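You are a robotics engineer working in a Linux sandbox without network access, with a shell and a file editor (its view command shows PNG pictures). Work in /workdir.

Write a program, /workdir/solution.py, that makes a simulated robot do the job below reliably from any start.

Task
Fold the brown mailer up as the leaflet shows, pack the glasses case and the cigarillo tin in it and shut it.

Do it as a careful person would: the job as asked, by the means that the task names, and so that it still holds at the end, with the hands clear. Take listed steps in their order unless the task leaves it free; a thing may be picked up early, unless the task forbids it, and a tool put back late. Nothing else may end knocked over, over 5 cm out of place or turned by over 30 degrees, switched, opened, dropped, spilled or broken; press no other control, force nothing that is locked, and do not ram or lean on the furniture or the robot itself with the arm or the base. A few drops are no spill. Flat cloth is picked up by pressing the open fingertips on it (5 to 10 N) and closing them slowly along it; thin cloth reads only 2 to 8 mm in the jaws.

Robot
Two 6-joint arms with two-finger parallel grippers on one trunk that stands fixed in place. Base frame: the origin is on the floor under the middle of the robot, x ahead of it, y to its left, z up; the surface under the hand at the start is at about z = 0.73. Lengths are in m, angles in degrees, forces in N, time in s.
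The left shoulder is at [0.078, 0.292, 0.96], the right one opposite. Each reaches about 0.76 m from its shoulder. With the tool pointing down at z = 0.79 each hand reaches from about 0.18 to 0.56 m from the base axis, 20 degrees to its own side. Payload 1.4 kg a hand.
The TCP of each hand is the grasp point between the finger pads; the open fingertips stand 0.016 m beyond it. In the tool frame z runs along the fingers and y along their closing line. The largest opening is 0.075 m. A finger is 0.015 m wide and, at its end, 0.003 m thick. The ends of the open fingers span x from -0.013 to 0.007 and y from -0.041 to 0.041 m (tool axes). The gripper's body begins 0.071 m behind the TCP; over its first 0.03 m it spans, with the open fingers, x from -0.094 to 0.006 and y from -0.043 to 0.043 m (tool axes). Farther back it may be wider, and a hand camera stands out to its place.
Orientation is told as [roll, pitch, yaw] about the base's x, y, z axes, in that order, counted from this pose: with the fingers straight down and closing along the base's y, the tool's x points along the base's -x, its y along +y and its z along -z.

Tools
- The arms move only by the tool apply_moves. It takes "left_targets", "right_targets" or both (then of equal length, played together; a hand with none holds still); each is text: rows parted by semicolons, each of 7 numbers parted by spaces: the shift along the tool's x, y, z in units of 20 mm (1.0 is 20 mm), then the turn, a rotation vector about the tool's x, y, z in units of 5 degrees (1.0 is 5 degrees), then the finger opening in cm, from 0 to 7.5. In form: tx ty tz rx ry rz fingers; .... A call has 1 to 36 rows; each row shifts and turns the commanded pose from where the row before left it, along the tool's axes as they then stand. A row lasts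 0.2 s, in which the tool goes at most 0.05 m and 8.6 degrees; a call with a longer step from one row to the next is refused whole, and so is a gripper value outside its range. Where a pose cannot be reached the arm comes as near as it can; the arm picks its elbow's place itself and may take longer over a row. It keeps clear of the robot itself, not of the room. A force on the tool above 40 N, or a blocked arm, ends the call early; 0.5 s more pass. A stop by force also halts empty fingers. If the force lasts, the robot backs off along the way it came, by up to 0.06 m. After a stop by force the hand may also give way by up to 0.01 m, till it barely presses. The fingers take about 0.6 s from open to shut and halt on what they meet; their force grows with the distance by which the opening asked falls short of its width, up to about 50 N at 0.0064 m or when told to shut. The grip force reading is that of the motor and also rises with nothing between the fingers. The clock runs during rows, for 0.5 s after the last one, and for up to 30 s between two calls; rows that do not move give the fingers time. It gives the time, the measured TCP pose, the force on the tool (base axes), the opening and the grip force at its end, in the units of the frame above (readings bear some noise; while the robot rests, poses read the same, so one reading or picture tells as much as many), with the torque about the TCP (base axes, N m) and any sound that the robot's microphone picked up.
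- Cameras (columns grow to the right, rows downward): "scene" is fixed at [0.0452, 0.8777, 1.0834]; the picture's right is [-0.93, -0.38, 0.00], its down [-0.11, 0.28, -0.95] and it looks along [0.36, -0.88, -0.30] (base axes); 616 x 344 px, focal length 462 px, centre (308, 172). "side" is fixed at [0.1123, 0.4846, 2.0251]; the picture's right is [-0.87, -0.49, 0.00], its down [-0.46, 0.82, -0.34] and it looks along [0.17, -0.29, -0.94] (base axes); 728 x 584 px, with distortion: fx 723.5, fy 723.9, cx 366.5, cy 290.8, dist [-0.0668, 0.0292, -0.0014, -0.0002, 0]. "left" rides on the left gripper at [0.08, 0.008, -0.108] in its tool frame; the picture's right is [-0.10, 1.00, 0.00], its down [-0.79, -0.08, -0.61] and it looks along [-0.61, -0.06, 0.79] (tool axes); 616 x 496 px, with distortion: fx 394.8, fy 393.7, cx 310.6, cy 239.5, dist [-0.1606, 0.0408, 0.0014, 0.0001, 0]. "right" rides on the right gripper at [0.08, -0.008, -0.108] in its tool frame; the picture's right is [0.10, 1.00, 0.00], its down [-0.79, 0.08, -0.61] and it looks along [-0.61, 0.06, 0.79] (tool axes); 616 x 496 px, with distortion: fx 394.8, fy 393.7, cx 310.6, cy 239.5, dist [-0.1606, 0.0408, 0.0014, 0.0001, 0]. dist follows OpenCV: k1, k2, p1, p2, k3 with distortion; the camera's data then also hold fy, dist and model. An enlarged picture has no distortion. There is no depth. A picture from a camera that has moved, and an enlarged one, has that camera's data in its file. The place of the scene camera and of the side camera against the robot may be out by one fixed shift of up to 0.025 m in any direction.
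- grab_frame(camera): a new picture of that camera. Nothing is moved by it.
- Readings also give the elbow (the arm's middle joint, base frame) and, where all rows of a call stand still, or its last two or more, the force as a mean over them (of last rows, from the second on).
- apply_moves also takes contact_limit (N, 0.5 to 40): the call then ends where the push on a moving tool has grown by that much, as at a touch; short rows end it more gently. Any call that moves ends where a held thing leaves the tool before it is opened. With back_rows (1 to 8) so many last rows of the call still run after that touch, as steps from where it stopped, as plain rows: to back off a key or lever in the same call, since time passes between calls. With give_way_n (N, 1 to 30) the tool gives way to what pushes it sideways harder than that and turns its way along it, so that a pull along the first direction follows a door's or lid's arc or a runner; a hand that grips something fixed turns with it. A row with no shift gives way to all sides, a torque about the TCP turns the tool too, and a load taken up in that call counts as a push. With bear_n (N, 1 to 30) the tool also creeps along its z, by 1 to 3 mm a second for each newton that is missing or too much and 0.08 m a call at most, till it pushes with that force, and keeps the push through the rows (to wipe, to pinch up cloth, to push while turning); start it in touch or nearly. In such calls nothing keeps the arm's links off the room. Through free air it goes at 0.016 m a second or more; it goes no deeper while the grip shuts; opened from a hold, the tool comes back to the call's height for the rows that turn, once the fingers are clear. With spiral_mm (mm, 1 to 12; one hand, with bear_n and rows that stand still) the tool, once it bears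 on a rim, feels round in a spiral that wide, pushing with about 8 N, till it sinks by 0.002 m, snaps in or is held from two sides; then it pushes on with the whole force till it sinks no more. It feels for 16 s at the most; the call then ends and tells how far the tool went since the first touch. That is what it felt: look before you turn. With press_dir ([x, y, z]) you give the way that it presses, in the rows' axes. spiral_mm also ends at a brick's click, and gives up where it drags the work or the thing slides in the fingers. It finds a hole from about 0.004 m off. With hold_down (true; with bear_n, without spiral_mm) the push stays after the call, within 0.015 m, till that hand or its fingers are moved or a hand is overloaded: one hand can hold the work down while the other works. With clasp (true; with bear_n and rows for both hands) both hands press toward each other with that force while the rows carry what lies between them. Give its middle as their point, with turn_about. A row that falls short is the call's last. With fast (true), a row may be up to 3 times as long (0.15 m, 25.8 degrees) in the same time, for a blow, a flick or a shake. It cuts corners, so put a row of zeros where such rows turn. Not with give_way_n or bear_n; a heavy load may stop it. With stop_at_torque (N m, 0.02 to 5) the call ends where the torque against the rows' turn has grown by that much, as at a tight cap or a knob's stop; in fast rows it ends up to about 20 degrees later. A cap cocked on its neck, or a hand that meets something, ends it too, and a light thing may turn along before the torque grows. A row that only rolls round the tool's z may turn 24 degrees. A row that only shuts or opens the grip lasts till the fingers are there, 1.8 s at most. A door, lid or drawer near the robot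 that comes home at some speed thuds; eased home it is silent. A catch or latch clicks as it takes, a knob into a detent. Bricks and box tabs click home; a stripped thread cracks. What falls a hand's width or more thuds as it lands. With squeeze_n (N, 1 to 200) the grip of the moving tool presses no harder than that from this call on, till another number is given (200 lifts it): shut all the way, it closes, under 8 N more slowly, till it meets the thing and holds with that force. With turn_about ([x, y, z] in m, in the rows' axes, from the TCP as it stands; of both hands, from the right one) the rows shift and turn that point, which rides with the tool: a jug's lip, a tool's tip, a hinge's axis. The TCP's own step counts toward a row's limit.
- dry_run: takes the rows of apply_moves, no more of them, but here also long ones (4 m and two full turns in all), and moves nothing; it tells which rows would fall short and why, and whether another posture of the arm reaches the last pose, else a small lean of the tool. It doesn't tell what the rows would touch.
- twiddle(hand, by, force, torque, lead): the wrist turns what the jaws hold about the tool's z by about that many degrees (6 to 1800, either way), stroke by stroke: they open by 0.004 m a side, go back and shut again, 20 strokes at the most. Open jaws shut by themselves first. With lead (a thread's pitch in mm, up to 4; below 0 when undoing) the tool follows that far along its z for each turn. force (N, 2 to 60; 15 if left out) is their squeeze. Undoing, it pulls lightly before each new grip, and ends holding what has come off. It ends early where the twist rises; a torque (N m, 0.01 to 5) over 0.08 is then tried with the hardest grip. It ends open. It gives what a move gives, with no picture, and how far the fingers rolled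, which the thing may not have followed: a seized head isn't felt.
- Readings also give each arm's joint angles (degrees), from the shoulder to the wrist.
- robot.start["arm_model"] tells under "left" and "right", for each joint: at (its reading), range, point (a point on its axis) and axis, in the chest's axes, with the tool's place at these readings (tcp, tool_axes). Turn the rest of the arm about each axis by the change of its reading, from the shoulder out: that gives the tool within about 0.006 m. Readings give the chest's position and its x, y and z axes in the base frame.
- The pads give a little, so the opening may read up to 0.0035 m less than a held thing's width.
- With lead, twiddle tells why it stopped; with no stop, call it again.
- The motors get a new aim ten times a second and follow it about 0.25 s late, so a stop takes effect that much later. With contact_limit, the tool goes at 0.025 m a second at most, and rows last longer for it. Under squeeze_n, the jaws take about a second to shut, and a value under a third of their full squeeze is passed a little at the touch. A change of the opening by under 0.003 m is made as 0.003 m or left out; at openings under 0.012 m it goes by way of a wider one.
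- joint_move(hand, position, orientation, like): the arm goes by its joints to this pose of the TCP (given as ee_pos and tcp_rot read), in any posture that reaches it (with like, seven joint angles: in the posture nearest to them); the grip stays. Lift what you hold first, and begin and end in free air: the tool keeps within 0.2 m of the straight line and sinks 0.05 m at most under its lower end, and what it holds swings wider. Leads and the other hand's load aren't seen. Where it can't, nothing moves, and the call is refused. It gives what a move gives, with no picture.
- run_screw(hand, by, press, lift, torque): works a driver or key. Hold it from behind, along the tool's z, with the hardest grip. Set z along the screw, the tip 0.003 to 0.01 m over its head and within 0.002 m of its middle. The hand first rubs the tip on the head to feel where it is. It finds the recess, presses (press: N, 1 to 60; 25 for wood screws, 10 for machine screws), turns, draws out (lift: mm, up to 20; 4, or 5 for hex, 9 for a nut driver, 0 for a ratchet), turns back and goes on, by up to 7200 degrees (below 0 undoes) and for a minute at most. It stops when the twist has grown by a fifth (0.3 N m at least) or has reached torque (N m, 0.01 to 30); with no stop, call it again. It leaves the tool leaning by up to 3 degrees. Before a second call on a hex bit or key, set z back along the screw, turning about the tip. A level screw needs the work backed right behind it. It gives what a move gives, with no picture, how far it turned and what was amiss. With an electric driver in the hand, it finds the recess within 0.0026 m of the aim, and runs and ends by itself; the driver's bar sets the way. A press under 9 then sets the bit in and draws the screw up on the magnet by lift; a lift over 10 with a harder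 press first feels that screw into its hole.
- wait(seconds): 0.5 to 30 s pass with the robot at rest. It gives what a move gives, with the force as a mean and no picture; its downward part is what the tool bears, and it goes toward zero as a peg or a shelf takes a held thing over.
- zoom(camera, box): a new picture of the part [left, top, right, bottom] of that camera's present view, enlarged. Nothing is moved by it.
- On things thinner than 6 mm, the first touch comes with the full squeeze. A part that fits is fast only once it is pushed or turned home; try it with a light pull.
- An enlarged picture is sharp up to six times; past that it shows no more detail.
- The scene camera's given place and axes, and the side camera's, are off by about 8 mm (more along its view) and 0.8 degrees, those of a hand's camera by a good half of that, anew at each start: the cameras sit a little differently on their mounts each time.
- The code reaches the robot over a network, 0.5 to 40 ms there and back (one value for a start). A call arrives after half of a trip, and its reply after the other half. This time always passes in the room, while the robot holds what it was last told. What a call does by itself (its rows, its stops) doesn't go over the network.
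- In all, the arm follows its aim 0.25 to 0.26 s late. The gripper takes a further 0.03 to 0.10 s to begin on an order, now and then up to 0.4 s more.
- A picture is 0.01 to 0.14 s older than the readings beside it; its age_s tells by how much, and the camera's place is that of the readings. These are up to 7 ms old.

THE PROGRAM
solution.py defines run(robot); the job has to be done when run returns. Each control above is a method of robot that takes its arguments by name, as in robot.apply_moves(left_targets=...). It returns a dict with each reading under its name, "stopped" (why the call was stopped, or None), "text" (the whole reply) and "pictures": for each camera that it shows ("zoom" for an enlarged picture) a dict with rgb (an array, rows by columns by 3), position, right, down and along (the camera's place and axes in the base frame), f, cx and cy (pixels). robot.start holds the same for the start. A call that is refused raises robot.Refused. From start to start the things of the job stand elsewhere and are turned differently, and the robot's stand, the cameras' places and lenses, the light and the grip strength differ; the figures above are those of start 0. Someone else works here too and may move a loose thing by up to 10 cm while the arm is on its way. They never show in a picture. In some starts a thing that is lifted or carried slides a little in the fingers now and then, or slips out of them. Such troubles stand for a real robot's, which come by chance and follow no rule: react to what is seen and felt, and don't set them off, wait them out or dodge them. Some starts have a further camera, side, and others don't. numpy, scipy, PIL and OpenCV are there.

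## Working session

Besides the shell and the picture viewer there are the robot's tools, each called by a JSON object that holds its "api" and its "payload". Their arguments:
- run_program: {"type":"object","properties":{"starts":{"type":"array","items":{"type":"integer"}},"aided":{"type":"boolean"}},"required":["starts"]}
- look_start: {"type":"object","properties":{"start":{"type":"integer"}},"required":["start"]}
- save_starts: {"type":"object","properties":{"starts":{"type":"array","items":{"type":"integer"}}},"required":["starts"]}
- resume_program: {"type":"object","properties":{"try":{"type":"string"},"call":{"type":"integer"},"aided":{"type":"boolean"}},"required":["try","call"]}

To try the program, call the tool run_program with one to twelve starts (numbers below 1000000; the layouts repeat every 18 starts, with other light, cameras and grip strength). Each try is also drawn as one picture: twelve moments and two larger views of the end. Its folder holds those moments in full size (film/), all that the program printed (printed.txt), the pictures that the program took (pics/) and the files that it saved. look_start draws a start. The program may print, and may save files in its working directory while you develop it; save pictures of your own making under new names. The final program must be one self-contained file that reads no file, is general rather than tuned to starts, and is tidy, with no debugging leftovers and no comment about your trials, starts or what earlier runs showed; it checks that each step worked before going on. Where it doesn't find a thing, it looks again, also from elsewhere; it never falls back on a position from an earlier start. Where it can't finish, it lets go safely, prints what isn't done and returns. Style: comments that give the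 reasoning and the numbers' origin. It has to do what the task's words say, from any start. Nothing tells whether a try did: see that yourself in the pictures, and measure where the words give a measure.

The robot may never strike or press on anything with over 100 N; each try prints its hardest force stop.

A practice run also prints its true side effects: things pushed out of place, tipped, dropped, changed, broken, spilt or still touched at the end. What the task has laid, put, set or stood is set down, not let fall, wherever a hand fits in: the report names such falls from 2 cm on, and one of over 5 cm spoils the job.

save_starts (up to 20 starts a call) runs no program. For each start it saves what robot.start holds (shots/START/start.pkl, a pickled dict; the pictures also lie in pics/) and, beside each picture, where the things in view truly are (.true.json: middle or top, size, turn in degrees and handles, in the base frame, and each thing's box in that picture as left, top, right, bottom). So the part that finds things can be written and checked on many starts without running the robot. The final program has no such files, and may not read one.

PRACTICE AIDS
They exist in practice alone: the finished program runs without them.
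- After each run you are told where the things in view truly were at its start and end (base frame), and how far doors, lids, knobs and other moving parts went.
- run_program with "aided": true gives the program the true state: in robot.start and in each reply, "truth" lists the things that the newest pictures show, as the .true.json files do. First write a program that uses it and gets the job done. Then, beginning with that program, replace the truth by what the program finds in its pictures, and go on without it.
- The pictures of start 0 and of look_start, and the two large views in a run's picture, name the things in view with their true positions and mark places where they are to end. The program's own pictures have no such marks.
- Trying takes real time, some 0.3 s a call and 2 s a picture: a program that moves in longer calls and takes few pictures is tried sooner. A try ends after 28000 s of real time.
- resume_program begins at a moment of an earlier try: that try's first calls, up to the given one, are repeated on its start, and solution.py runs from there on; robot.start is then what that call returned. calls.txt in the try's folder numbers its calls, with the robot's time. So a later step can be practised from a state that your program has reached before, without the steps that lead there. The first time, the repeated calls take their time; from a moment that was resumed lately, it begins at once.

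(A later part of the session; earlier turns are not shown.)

```bash
cd /workdir/dev; cat dbg.py loc.py t2.py; sed -n 1,198p sim.py | cut -c1-260
```

```text
import pickle, os
np.set_printoptions(precision=1, suppress=True, linewidth=200)
def truth(r):
    return {t['name'].replace('brown mailer', '').strip() or 'box': t for t in r.get('truth', [])}
SHORT = {'front wall': 'front', 'back wall': 'back', 'lid': 'lid'}
for _s, _n in (('left', 'L'), ('right', 'R')):
    SHORT.update({_s + ' front ear': 'fear' + _n, _s + ' back ear': 'bear' + _n, _s + ' outer wall': 'outer' + _n, _s + ' wall top': 'top' + _n, _s + ' inner wall': 'inner' + _n, _s + ' lid wing': 'wing' + _n})
def tangles(r):
    return {SHORT.get(n, 'flap' if 'flap' in n else n): t['now'] for n, t in truth(r).items() if 'now' in t}
def angles(r):
    T = truth(r)
    s = ' '.join('%s=%.0f' % (n, a) for n, a in tangles(r).items() if abs(a) > 0.7)
    if 'box' in T: s += ' box %s %s t%s' % (T['box']['centre'], T['box']['yaw'] + 90, T['box']['tilt'])
    return s
def zoom(robot, c, p, half):
    cam = robot.start['pictures'].get(c) or CAMS[c]; d = np.array(p) - cam['position']
    H, W = cam['rgb'].shape[:2]
    z = d @ cam['along']; x = cam['cx'] + cam['f'] * (d @ cam['right']) / z; y = cam['cy'] + cam['f'] * (d @ cam['down']) / z
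    w = cam['f'] * half / z
    return robot.zoom(camera=c, box=[int(max(0, x - w * W / H)), int(max(0, y - w)), int(min(W, x + w * W / H)), int(min(H, y + w))])
CAMS = {}; LOG = []
class Counted:
    def __init__(self, robot, n=0): self._r, self.n, self.start, self.Refused = robot, n, robot.start, robot.Refused
    def __getattr__(self, k):
        def f(**kw):
            self.n += 1
            return getattr(self._r, k)(**kw)
        return f
def save(rig, name):
    r = rig.robot; rig.robot = None
    CAMS.update({c: p for c, p in r.start['pictures'].items() if c in ('scene', 'side')})
    pickle.dump(dict(n=r.n, cams=CAMS, last=rig.last, world={k: v for k, v in vars(rig.world).items() if k != 'kin'}, kin={h: vars(k) for h, k in rig.world.kin.items()},
                     arm={h: {k: tuple(v) if k in ('aim', 'cmd') else v for k, v in vars(a).items() if k not in ('world', 'kin')} for h, a in rig.arm.items()},
                     extra={k: v for k, v in vars(rig).items() if k not in ('robot', 'last', 'world', 'arm')}), open('%s.pkl' % name, 'wb'))
    rig.robot = r
    print('SAVED', name, 'at call', r.n)
def load(robot, path, cls=None):
    d = pickle.load(open(path, 'rb'))
    rig = object.__new__(cls or Aided); rig.robot = Counted(robot, d['n']); rig.last = d['last']; CAMS.update(d['cams'])
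    rig.robot.start = dict(robot.start, pictures=dict(CAMS))
    rig.world = object.__new__(World); vars(rig.world).update(d['world']); rig.world.kin = {}
    rig.arm = {}; vars(rig).update(d['extra'])
    for h in HANDS:
        k = rig.world.kin[h] = object.__new__(Kin); vars(k).update(d['kin'][h])
        a = rig.arm[h] = object.__new__(Arm); vars(a).update(d['arm'][h]); a.aim, a.cmd = Way(*a.aim[:3], np.r_[a.aim[3], 0, 0, 0][:6]), Way(*a.cmd[:3]); a.world, a.kin = rig.world, k
    return rig
class Aided(Job):
    pics = False
    def __init__(self, robot):
        Job.__init__(self, Counted(robot)); self.true_box()
    def take(self, r):
        old = {h: a.q.copy() for h, a in self.arm.items()}
        Job.take(self, r)
        for h, a in self.arm.items():
            LOG.append((h, r['time_s'], old[h], a.q.copy(), a.lag.copy(), a.play.copy(), a.aim.force.copy(), a.q_aim - a.q_true(), gravity_torque(a.kin, a.q)))
    def true_box(self):
        T = truth(self.last); W = self.world
        if 'box' in T:
            W.x[W.at['box']] = [*T['box']['centre'][:2], np.radians(T['box']['yaw'] + 90)]
            for k, sd in enumerate((0.0005, 0.0005, 0.005)): W.loosen(W.at['box'].start + k, sd, keep=False)
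        for n, v in tangles(self.last).items():
            if n in HINGES: W.set_fold(n, v, 0.3)
    def look(self, h, tips=False):
        self.true_box(); W = self.world
        s = self.shoot(h); t = self.find_tips(s) if tips else None
        if t is not None: self.tips[h].append(t); W.mount[h] = np.median(self.tips[h], 0)
        f = W.update(s, tries=6 if tips else 1)
        if tips: print('  look', h, None if t is None else t * 1000, f['good'], f['seen'], '%.1f' % f['cost'], np.degrees(W.x[W.at[h]]), np.degrees(W.local[h]))
        self.true_box()
    def note(self, tag):
        print('%5.1f #%d %s | %s | %s' % (self.last['time_s'], self.robot.n, tag, self.changes(), ' '.join('%s F%s' % (self.inB(a.true()[0] + a.true()[1] @ TIP).round(), a.force.round()) for a in self.arm.values())))
        if self.pics and tag[:4] not in ('pair', 'best', 'let ', 'lift'): zoom(self.robot, 'scene', self.B(20, 0, 50), 0.16)
    def changes(self):
        old = getattr(self, 'shown', {}); new = {n: a for n, a in tangles(self.last).items() if abs(a - old.get(n, 0)) > 0.9}; self.shown = {**old, **new}
        b = truth(self.last).get('box')
        return ' '.join('%s=%.0f' % x for x in new.items()) + (' box %.0f %.0f %.0f t%.0f' % (b['centre'][0] * 1000, b['centre'][1] * 1000, b['yaw'] + 90, b['tilt']) if b else '')
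    def calib(self):
        self.tips = {h: [] for h in HANDS}
        z = FREE
        self.move({'left': [Way(np.array([0.27, 0.5, 0.98]), turn(UP, 30) @ R0, 7.5, z)], 'right': [Way(np.array([0.3, -0.35, 0.98]), R0, 7.5, z)]}, step=0.04, deg=8)
        for h, sg in SIDE.items():
            home = self.arm[h].aim
            for u, v, zz, yaw, tilt in ((60, 100, 150, 0, 0), (20, 120, 100, -60, 20), (60, 60, 100, 50, 10)):
                p = self.B(u, sg * v, zz)
                out = unit(np.r_[(p - [0.06, sg * 0.3, 0])[:2], 0])
                far = np.linalg.norm((p - [0.06, sg * 0.3, 0])[:2])
                R = turn(np.cross(out, UP), tilt + max(0, far - 0.42) * 200) @ turn(UP, np.degrees(np.arctan2(out[1], out[0])) + sg * yaw) @ R0
                self.move({h: [Way(p, R, 7.5, z)]}, rest=2, step=0.04, deg=8)
                self.look(h, True)
            self.move({h: [home]}, step=0.04, deg=8)
def play(j, steps, first=0, last=99):
    import traceback
    try:
        for k, (f, *a) in list(enumerate(steps))[first:last]:
            print('--', k, f, a[0] if a else ''); getattr(j, f)(*a); save(j, 's%d' % (k + 1))
    except Exception as e:
        print('HALT', repr(e), traceback.format_exc()[-400:] if not isinstance(e, Halt) else ''); j.note('halt')
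    pickle.dump(LOG, open('log.pkl', 'wb'))
L_, R_ = HANDS
def show(j, h, tag, pad=0):
    a = j.arm[h]; p, Rt = a.true(); tip = TIP + [0, pad * a.opening / 2, 0]
    print('%5.1f #%d' % (j.last['time_s'], j.robot.n), tag, angles(j.last), 'pad', j.inB(p + Rt @ tip), 'aim', j.inB(a.aim.p + a.aim.R @ tip), 'lag', np.degrees(a.lag), 'F', a.force @ j.world.frame()[0])
import sys, time, copy, pickle, traceback
sys.path.insert(0, '/workdir/dev')
from sim import Sim
for f in 'base vis body est arm job'.split(): exec(compile(open('/workdir/dev/%s.py' % f).read(), f, 'exec'))
np.set_printoptions(precision=1, suppress=True, linewidth=220)
LAG_GAIN = np.zeros(6); FLEX = 0
class Loc(Job):
    quiet = False; loud = False
    def __init__(self, sim, err=0):
        Job.__init__(self, sim); self.err = err
        for h in HANDS:
            self.world.x[self.world.at[h]] = 0; self.arm[h].sync(sim.start)
            sim.off[h] = err * np.radians([0.12, 0.12, 0.15, 0.25, 0.25, 0.6]) * sim.rng.normal(size=6)
        self.look()
    def look(self, h=None, *a, **k):
        s, W = self.robot, self.world
        p, yaw, tilt = s.pose(); n = s.rng.normal
        W.x[W.at['box']] = [p[0] + n() * self.err * 0.0006, p[1] + n() * self.err * 0.0006, np.radians(yaw + n() * self.err * 0.4)]
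        W.x[W.at['fold']] = np.radians([a + (abs(a) > 3) * n() * self.err * 2 for a in s.angles().values()])
    def note(self, tag):
        s = self.robot; p, yaw, tilt = s.pose(); s.frames.append(s.snap(tag[:30]))
        for k in [k for k in s.touch if k[0] == 'board' and k[1] in ('case', 'tin')]: del s.touch[k]
        t = s.touched()
        if not self.quiet and (self.loud or tag[:4] in ('pair','best','over','rest','held','free','pinc','done')): print('%5.1f %s | %s | box %.0f %.0f %.1f t%.0f | %s' % (s.d.time, tag, self.changes(), p[0] * 1000, p[1] * 1000, yaw, tilt, t))
def _ch(self):
    old = getattr(self, 'shown', {}); new = {n: a for n, a in self.robot.angles().items() if abs(a - old.get(n, 0)) > 1.5}; self.shown = {**old, **new}
    return ' '.join('%s=%.0f' % x for x in new.items())
Loc.changes = _ch
def keep(j, name): pickle.dump(j, open('/tmp/%s.pkl' % name, 'wb'))
def back(name):
    j = pickle.load(open('/tmp/%s.pkl' % name, 'rb')); j.robot.frames = []; return j
def attempt(f):
    try: f()
    except Halt as e: print('HALT', e)
def why(j, h, ways, other=None):
    kin = j.arm[h].kin; q = kin.guess(ways[0].p)
    for w in ways:
        q, err = kin.ik(w.p, w.R, q); b = balls(kin, q, w.grip)
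        print('  ', h, j.inB(w.p), 'err %.3f' % err, np.degrees(q).round(), 'beam %.3f' % off_box(b[:, :3], b[:, 3], *BEAM), 'card %.3f' % j.world.off_card(b), '' if other is None else 'other %.3f' % apart(b, other))
import mujoco
def contacts(j, pat):
    s = j.robot; f = np.zeros(6); out = []
    for i, c in enumerate(s.d.contact):
        n = s.gname[c.geom1] + '/' + s.gname[c.geom2]
        if pat in n:
            mujoco.mj_contactForce(s.m, s.d, i, f)
            if f[0] > 0.02: out.append('%s at %s n%s N%.1f T%.1f' % (n, j.inB(c.pos), (c.frame[:3] @ j.world.frame()[0] * 10).round(), f[0], np.hypot(f[1], f[2])))
    return '; '.join(out)
def trace(j, fn, t0=0, t1=1e9):
    s = j.robot
    def adv(T, aim=None):
        Sim.advance(s, T, aim)
        if t0 <= s.d.time <= t1: print('   %.1f' % s.d.time, fn())
    s.advance = adv
exec(open('/workdir/dev/loc.py').read()); exec(open('/workdir/dev/steps.py').read())
import sys
k0=int(sys.argv[1]) if len(sys.argv)>1 else 0
k1=int(sys.argv[2]) if len(sys.argv)>2 else 99
j=Loc(Sim(2)) if k0==0 else back('a%d'%k0); s=j.robot
def go():
    for k,(f,*a) in list(enumerate(STEPS))[k0:k1]:
        print('--',k,f,a[0] if a else ''); getattr(j,f)(*a); keep(j,'a%d'%(k+1))
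attempt(go)
s.film(([f for f in s.frames if f[3][:4] not in ('pair','best','let ','lift')]+[s.snap()])[-12:],half=0.22)
"""My own practice model of the cell (from my measurements), with the robot's call interface."""
import mujoco, pickle, json, glob, numpy as np, cv2
exec(open('/workdir/dev/base.py').read()); exec(open('/workdir/dev/vis.py').read())
from scipy.spatial import ConvexHull
HINGES = NAMES[1:]
LENGTH = dict(front=190, back=190, lid=175, flap=164, fear=62, bear=62, outer=118, top=112, inner=112, wing=105)
LONG = {'front': 'front wall', 'back': 'back wall', 'lid': 'lid', 'flap': 'flap'}
for s_, n_ in (('left', 'L'), ('right', 'R')):
    LONG.update({'fear' + n_: s_ + ' front ear', 'bear' + n_: s_ + ' back ear', 'outer' + n_: s_ + ' outer wall', 'top' + n_: s_ + ' wall top', 'inner' + n_: s_ + ' inner wall', 'wing' + n_: s_ + ' lid wing'})
S = lambda a: ' '.join('%.6g' % x for x in np.ravel(a))
def boxv(x, y, z): return np.array([(a, b, c) for a in x for b in y for c in z], float)
def cyl(c, ax, r, a, b, n=10):
    ax = unit(ax); e = unit(np.cross(ax, [0.3, 0.5, 0.8])); f = np.cross(ax, e)
    return np.array([np.array(c) + ax * t + r * (e * np.cos(k) + f * np.sin(k)) for t in (a, b) for k in np.arange(n) * 2 * np.pi / n])
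def finger():
    L = [(16, -6.5, 5.5, 3, 3), (-7, -28.5, 6, 6.5, 5), (-32, -52, 6, 15, 6), (-52, -79, 6, 22, 10)]
    lv = lambda z, a, b, tb, ta: [(a, 0, z), (b, 0, z), (a, ta, z), (b, tb, z)]
    return [np.array(lv(*a) + lv(*b), float) for a, b in zip(L, L[1:])] + [boxv((-94, 6), (0, 24), (-52, -69))]
class Refused(Exception): pass
class Sim:
    Refused = Refused
    def __init__(self, start=8, box=None, k=0.00126/0.262, seed=0, mu=0.5, muf=0.7, err=0.0, neg=60, lock=True):
        st = self.st = pickle.load(open('/workdir/shots/%d/start.pkl' % start, 'rb'))
        T = {}
        for f in glob.glob('/workdir/shots/%d/pics/*.true.json' % start):
            T.update({t['name']: t for t in json.load(open(f))['things']})
        self.rng = rng = np.random.default_rng(seed)
        if 'grey parts board' not in T:
            G_ = [T[n] for n in ('glasses case', 'cigarillo tin') if n in T]
            T['grey parts board'] = dict(centre=[*np.mean([g['centre'][:2] for g in G_], 0), 0.734], size=[0.16, 0.17, 0.008], yaw=G_[0]['yaw'])
        b = T['brown mailer']; box = box or (*b['centre'][:2], b['yaw'] + 90)
        self.kin = {h: Kin(st['arm_model'][h], np.array(st['chest position'])) for h in HANDS}
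        self.shape, meshes = {}, []
        def G(name, v, col, extra):
            meshes.append('<mesh name="%s" vertex="%s"/>' % (name, S(v))); self.shape[name] = (np.array(v), col)
            return '<geom name="%s" type="mesh" mesh="%s" %s/>' % (name, name, extra)
        def panel(n):
            P = PANELS[n]; poly = P['poly'].copy()
            if P['parent']:
                d = np.abs(np.cross(P['axis'], np.c_[poly, 0 * poly[:, 0]] - P['at'])[:, 2])
                out = np.cross(P['axis'], UP)[:2] * -1
                poly[d < 1e-4] += out * 0.001
            if n.startswith('inner'): poly[:, 1] = np.clip(poly[:, 1], -0.2372, 0.2372)
            if n == 'base': poly = poly * [0.98, 0.99]
            v = np.array([(*p, z) for p in poly for z in (-HALF, HALF)])
            col = (110, 160, 205) if not n[:4] in ('fear', 'bear', 'wing') else (90, 190, 190)
            s = G(n, v, col, 'density="170" contype="1" conaffinity="7" friction="%g"' % mu)
            if P['parent']:
                kk = k * LENGTH[n.rstrip('LR')] * rng.uniform(1 - 4 * err * 0.05, 1 + 4 * err * 0.05)
                s = '<joint name="%s" pos="%s" axis="%s" stiffness="%g" damping="%g" armature="2e-5" range="%g 172"/>' % (n, S(P['at']), S(P['axis']), kk, kk * 0.04, -neg) + s
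            return s + ''.join('<body name="%s">%s</body>' % (c, panel(c)) for c in NAMES if PANELS[c]['parent'] == n)
        w = '<geom name="table" type="plane" size="2 2 .1" pos="0 0 .73" friction="%g" contype="0" conaffinity="7"/>' % mu
        w += '<body name="base" pos="%g %g .7315" euler="0 0 %g"><freejoint name="box"/>%s</body>' % (*box, panel('base'))
        for n, col, m in (('grey parts board', (90, 90, 90), 0), ('glasses case', (160, 80, 30), 0.08), ('cigarillo tin', (40, 40, 190), 0.05)):
            t = T[n]; v = boxv(*[(-s / 2, s / 2) for s in t['size']]); key = n.split()[-1]
            w += '<body name="%s" pos="%s" euler="0 0 %g">%s%s</body>' % (key, S(np.array(t['centre']) + [0, 0, 0.0005 * (m > 0)]), t['yaw'], '<freejoint/>' * (m > 0), G(key, v, col, 'mass="%g" friction=".5" contype="1" conaffinity="7"' % (m or 1)))
        w += G('beam', boxv((-0.1, 0.145), (-0.45, 0.45), (0.80, 0.89)), (70, 70, 70), 'contype="0" conaffinity="7"')
        act = eq = ''
        for i, h in enumerate(HANDS):
            K = self.kin[h]; ex = 'mass="0.02" contype="%d" conaffinity="%d" friction="%%g"' % (2 << i, 1 + (4 >> i))
            col = (75, 60, 60) if i == 0 else (60, 60, 80)
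            tool = lambda v: K.p0 + np.array(v) / 1000 @ K.R0.T
            cam = boxv(*[(-12.5, 12.5)] * 3) @ turn([0, 1, 0], -38).T + [88, 8 - 16 * i, -118]
            parts = [[], [cyl(K.pt[1], K.pt[2] - K.pt[1], 0.03, 0.05, 0.26, 6)], [cyl(K.pt[3], K.pt[2] - K.pt[3], 0.03, 0.03, 0.22, 6)],
                     [cyl(K.pt[3], K.ax[3], 0.036, -0.032, 0.032), cyl(K.pt[4], K.ax[4], 0.03, -0.003, 0.052), np.r_[cyl(K.pt[4], K.ax[4], 0.025, -0.005, 0.005), cyl(K.pt[3], K.ax[4], 0.025, 0.02, 0.03)]],
                     [tool(cyl([-44, 0, 0], [0, 0, 1], 29, -130, -192))],
                     [tool(v) for v in (boxv((-90, 4), (-43, 43), (-70, -85)), cyl([-44, 0, 0], [0, 0, 1], 29, -85, -129), boxv((-97, -75), (-13, 13), (-85, -108)), cam, boxv((-20, 80), (-4, 4), (-112, -120)))]]
            s = ''
            for j in range(6):
                kp = (80, 80, 80, 10, 10, 10)[j]; fr = kp * np.radians((0.4, 1.1, 0.75, 0.7, 0.65, 0.6)[j]) * rng.uniform(1 - 0.2 * err, 1 + 0.2 * err)
                s += '<body name="%s%d" gravcomp="1"><inertial pos="%s" mass="%g" diaginertia=".001 .001 .001"/><joint name="%s%d" pos="%s" axis="%s" armature="%g" frictionloss="%g" solreffriction=".008 1" solimpfriction=".9999 .9999 .001"/>' % (
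                    h, j, S(K.pt[min(j + 1, 5)]), (0.3, 0.6, 0.5, 0.3, 0.3, 0.4)[j], h, j, S(K.pt[j]), S(K.ax[j]), 0.03 if j < 3 else 0.004, fr)
                s += ''.join(G('%s_%d%d' % (h, j, n), v, col, ex % 0.5) for n, v in enumerate(parts[j]))
                act += '<position joint="%s%d" kp="%g" kv="%g"/>' % (h, j, kp, kp * 0.1)
            for sg, nm in ((1, 'p'), (-1, 'm')):
                s += '<body name="%sf%s" gravcomp="1"><joint name="%sf%s" type="slide" axis="%s" range="-.001 .0375" armature="1" damping="60"/>' % (h, nm, h, nm, S(sg * K.R0[:, 1]))
                s += ''.join(G('%s_f%s%d' % (h, nm, n), tool(v * [1, sg, 1]), col, ex % muf) for n, v in enumerate(finger())) + '</body>'
            act += '<position joint="%sfp" kp="30000" forcerange="-100 100"/>' % h
            eq += '<joint joint1="%sfp" joint2="%sfm" solref=".004 1" solimp=".999 .999 .001"/>' % (h, h)
            w += s + '</body>' * 6
        for sd in 'LR':
            eq += '<joint name="lock%s" joint1="inner%s" joint2="top%s" polycoef="3.1416 -1 0 0 0" active="false"/><joint name="lockb%s" joint1="outer%s" polycoef="1.5708 0 0 0 0" active="false"/>' % ((sd,) * 5)
        excl = ''.join('<exclude body1="%sfp" body2="%sfm"/>' % (h, h) for h in HANDS) + ''.join('<exclude body1="outer%s" body2="inner%s"/>' % (s, s) for s in '')
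        xml = '<mujoco><option timestep=".002" integrator="implicitfast" cone="elliptic" impratio="10" tolerance="1e-7"/><default><geom solref=".008 1" solimp=".995 .999 .001"/></default><asset>%s</asset><worldbody>%s</worldbody><actuator>%s</actuator><equalit
        m = self.m = mujoco.MjModel.from_xml_string(xml); d = self.d = mujoco.MjData(m)
        adr = lambda n: m.joint(n).qposadr[0]
        self.hq = np.array([adr(n) for n in HINGES]); self.k0 = m.jnt_stiffness[[m.joint(n).id for n in HINGES]].copy(); self.hj = [m.joint(n).id for n in HINGES]; self.peak = np.zeros(16); self.relax = np.zeros(16)
        self.jq = {h: [adr('%s%d' % (h, j)) for j in range(6)] for h in HANDS}; self.fq = {h: [adr(h + 'fp'), adr(h + 'fm')] for h in HANDS}
        self.off = {h: np.zeros(6) for h in HANDS}
        self.cmd, self.qc, self.grip, self.squeeze = {}, {}, {}, {h: 50 for h in HANDS}
        for i, h in enumerate(HANDS):
            K = self.kin[h]; self.qc[h] = K.at.copy(); self.cmd[h] = K.fk(K.at)[:2]; self.grip[h] = 0.075
            d.qpos[self.fq[h]] = 0.0375; d.ctrl[7 * i + 6] = 0.0375
        self.faces = {}
        for n, (v, col) in self.shape.items():
            H = ConvexHull(v); fs = []
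            for e in np.unique(np.round(H.equations, 4), axis=0):
                p = v[np.abs(v @ e[:3] + e[3]) < 1.5e-4]; c = p - p.mean(0)
                if len(p) < 3: continue
                a = unit(c[0]); fs.append((p[np.argsort(np.arctan2(c @ np.cross(e[:3], a), c @ a))], e[:3]))
            self.faces[n] = fs
        self.gname = [m.geom(i).name for i in range(m.ngeom)]
        self.lock, self.frames, self.every, self.touch, self.sound = lock, [], None, {}, []
        self.advance(0.1); self.start = dict(self.reply(), arm_model=st['arm_model'], pictures={}, **{'chest position': st['chest position']})
    def __getstate__(self): return vars(self)
    def advance(self, T, aim=None):
        m, d = self.m, self.d; n = max(1, int(round(T / 0.02))); c0 = d.ctrl.copy()
        for k in range(n):
            for i, h in enumerate(HANDS):
                if aim and h in aim: d.ctrl[7 * i:7 * i + 6] = c0[7 * i:7 * i + 6] + (aim[h] - self.kin[h].at + self.off[h] - c0[7 * i:7 * i + 6]) * (k + 1) / n
                now = d.qpos[self.fq[h][0]]; g = self.grip[h] / 2 - 0.0005 * (self.grip[h] == 0); c = d.ctrl[7 * i + 6]
                d.ctrl[7 * i + 6] = max(np.clip(g, c - 0.0013, c + 0.0013), now - 2 * self.squeeze[h] / 30000 - (0.0003 if d.qvel[m.joint(h + 'fp').dofadr[0]] < -0.003 else 0))
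            mujoco.mj_step(m, d, 10)
            th = np.degrees(d.qpos[self.hq]); rest = np.degrees(m.qpos_spring[self.hq])
            self.peak = np.maximum(self.peak, np.abs(th))
            fwd = np.maximum(15, 7 + 0.44 * self.peak); e = th - rest
            rev = np.minimum(fwd, 27.5); new = np.clip(rest, th - fwd, th + rev); e = th - new
            new += (np.maximum(e - 0.87 * fwd, 0) + np.minimum(e + 0.6 * rev, 0)) * 0.02 / 1.7
            m.qpos_spring[self.hq] = np.radians(new); m.jnt_stiffness[self.hj] = self.k0 * 15 / fwd
            A = dict(zip(HINGES, th))
            for sd in 'LR':
                if self.lock and not d.eq_active[m.equality('lock' + sd).id] and abs(A['outer' + sd] - 90) < 6 and A['outer' + sd] + A['top' + sd] + A['inner' + sd] > 266:
                    d.eq_active[[m.equality('lock' + sd).id, m.equality('lockb' + sd).id]] = 1; self.sound.append('click')
            if k % 5 == 0:
                f = np.zeros(6); tot = {}
                for ci in np.nonzero((m.geom_contype[d.contact.geom1] > 1) | (m.geom_contype[d.contact.geom2] > 1) | (m.geom_bodyid[d.contact.geom1] > 1))[0]:
                    c = d.contact[ci]; mujoco.mj_contactForce(m, d, ci, f)
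                    key = tuple(sorted((self.gname[c.geom1], self.gname[c.geom2]))); tot[key] = tot.get(key, 0) + f[0]
                for key, v in tot.items():
                    if v > 0.05: self.touch[key] = max(self.touch.get(key, 0), v)
            if self.every and int(round(d.time / 0.02)) % int(self.every / 0.02) == 0: self.frames.append(self.snap())
    def snap(self, tag=''): return (self.d.time, self.d.xpos.copy(), self.d.xmat.copy(), tag)
    def angles(self): return dict(zip(HINGES, np.degrees(self.d.qpos[self.hq])))
    def pose(self, name='base'):
        b = self.d.body(name); R = b.xmat.reshape(3, 3)
        return b.xpos.copy(), np.degrees(np.arctan2(R[1, 0], R[0, 0])), np.degrees(np.arccos(min(1, R[2, 2])))
    def touched(self):
        s = ' '.join('%s/%s:%.1f' % (*k, v) for k, v in self.touch.items()).replace('left_', 'L').replace('right_', 'R'); self.touch = {}
        return s
    def reply(self, text='', stopped=None):
        r = dict(time_s=self.d.time, text=text + ' '.join(self.sound), stopped=stopped, pictures={}); self.sound = []
        for i, h in enumerate(HANDS):
            K = self.kin[h]; q = self.d.qpos[self.jq[h]] + K.at - self.off[h]; p, R, J = K.jac(q)
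            w = -np.linalg.solve(J.T, self.d.actuator_force[7 * i:7 * i + 6])
            r.update({h + '_ee_pos': p, h + '_tcp_rot': to_rpy(R), h + '_ft_force': w[:3], h + '_opening': max(0, self.d.qpos[self.fq[h]].sum()), h + '_grasp_force': max(0, -self.d.actuator_force[7 * i + 6] / 2),
                      h + '_joint angles': np.degrees(np.insert(q, 2, 0))})
        p, yaw, tilt = self.pose()
        r['truth'] = [dict(name='brown mailer', centre=list(np.round(p, 4)), yaw=round(yaw - 90, 1), tilt=round(tilt, 1))] + [dict(name='brown mailer ' + LONG[n], now=a, centre=[0, 0, 0], local=1) for n, a in self.angles().items()]
        for n, full in (('case', 'glasses case'), ('tin', 'cigarillo tin')):
            p, yaw, tilt = self.pose(n); r['truth'].append(dict(name=full, centre=list(p), yaw=yaw, tilt=tilt))
        return r
    def apply_moves(self, left_targets=None, right_targets=None, squeeze_n=None, **kw):
        rows = {h: np.array([r.split() for r in t.split(';')], float) for h, t in zip(HANDS, (left_targets, right_targets)) if t}
        text = ''
        for h in rows:
            if squeeze_n: self.squeeze[h] = min(50, squeeze_n)
        for i in range(len(next(iter(rows.values())))):
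            aim = {}
            for h, r in rows.items():
                p, R = self.cmd[h]; self.cmd[h] = (p + R @ r[i, :3] * 0.02, R @ rotmat(np.radians(r[i, 3:6] * 5)))
                aim[h], e = self.kin[h].ik(*self.cmd[h], self.qc[h], 10); self.qc[h] = aim[h]; self.grip[h] = r[i, 6] / 100
                if e > 0.003: text = h + ' hand out of reach'
            self.advance(0.2, aim)
        self.advance(0.5)
        return self.reply(text)
    def wait(self, seconds):
        self.advance(seconds); return self.reply()
    def draw(self, fr, eye, at, half, size=300):
        """Orthographic z-buffer drawing."""
        z = unit(np.array(at) - eye); x = unit(np.cross(z, UP if abs(z[2]) < 0.99 else [1, 0, 0])); C = np.stack([x, np.cross(z, x), z], 1); s = size / 2 / half
        im = np.full((size, size, 3), 235, np.uint8); zb = np.full((size, size), 1e9, np.float32)
        for n, fs in self.faces.items():
            b = self.m.geom(n).bodyid[0]; R, t = fr[2][b].reshape(3, 3), fr[1][b]
            if n == 'beam' or n[-3:] in ('_10', '_20'): continue
            for p, nr in fs:
                nc = R @ nr @ C
                if nc[2] > -0.02: continue
                P = (p @ R.T + t - at) @ C * s + [size / 2, size / 2, 0]
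                lo = np.clip(np.floor(P[:, :2].min(0)).astype(int), 0, size); hi = np.clip(np.ceil(P[:, :2].max(0)).astype(int) + 1, 0, size)
                if (hi <= lo).any(): continue
                mk = np.zeros((hi[1] - lo[1], hi[0] - lo[0]), np.uint8); q = np.round((P[:, :2] - lo) * 16).astype(np.int32)
                cv2.fillConvexPoly(mk, q, 1, shift=4); cv2.polylines(mk, [q], True, 2, shift=4)
                D = np.clip(P[0, 2] - (nc[0] * (np.arange(lo[0], hi[0])[None] - P[0, 0]) + nc[1] * (np.arange(lo[1], hi[1])[:, None] - P[0, 1])) / nc[2], P[:, 2].min(), P[:, 2].max())
                Z, I = zb[lo[1]:hi[1], lo[0]:hi[0]], im[lo[1]:hi[1], lo[0]:hi[0]]
                k = (mk > 0) & (D < Z); Z[k] = D[k]; col = np.array(self.shape[n][1]) * (0.85 + 0.35 * abs(R @ nr @ unit([-0.4, 0.3, 0.85]))) * (1.5 if '_' in n else 1)
                I[k] = np.minimum(col, 255); I[k & (mk == 2)] = col * 0.45
        cv2.putText(im, '%.1f %s' % (fr[0], fr[3]), (2, 12), 0, 0.42, (0, 0, 200), 1)
        return im
    def film(self, frames, views=((-1, 0.7, 0.7),), at=(0, 0, 0.06), half=0.2, cols=6, size=260, path='/workdir/pics/a.png'):
        b = self.m.body('base').id; rows = []
        for a in range(0, len(frames), cols):
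            for e in views:
                r = []
                for fr in frames[a:a + cols]:
                    R = frames[0][2][b].reshape(3, 3); R = rotmat(UP * np.arctan2(R[1, 0], R[0, 0])); c = np.r_[frames[0][1][b][:2], 0.73] + R @ at
                    r.append(self.draw(fr, c + R @ e, c, half, size))
                rows.append(np.hstack(r + [r[0] * 0] * (cols - len(r))))
        cv2.imwrite(path, np.vstack(rows))
```

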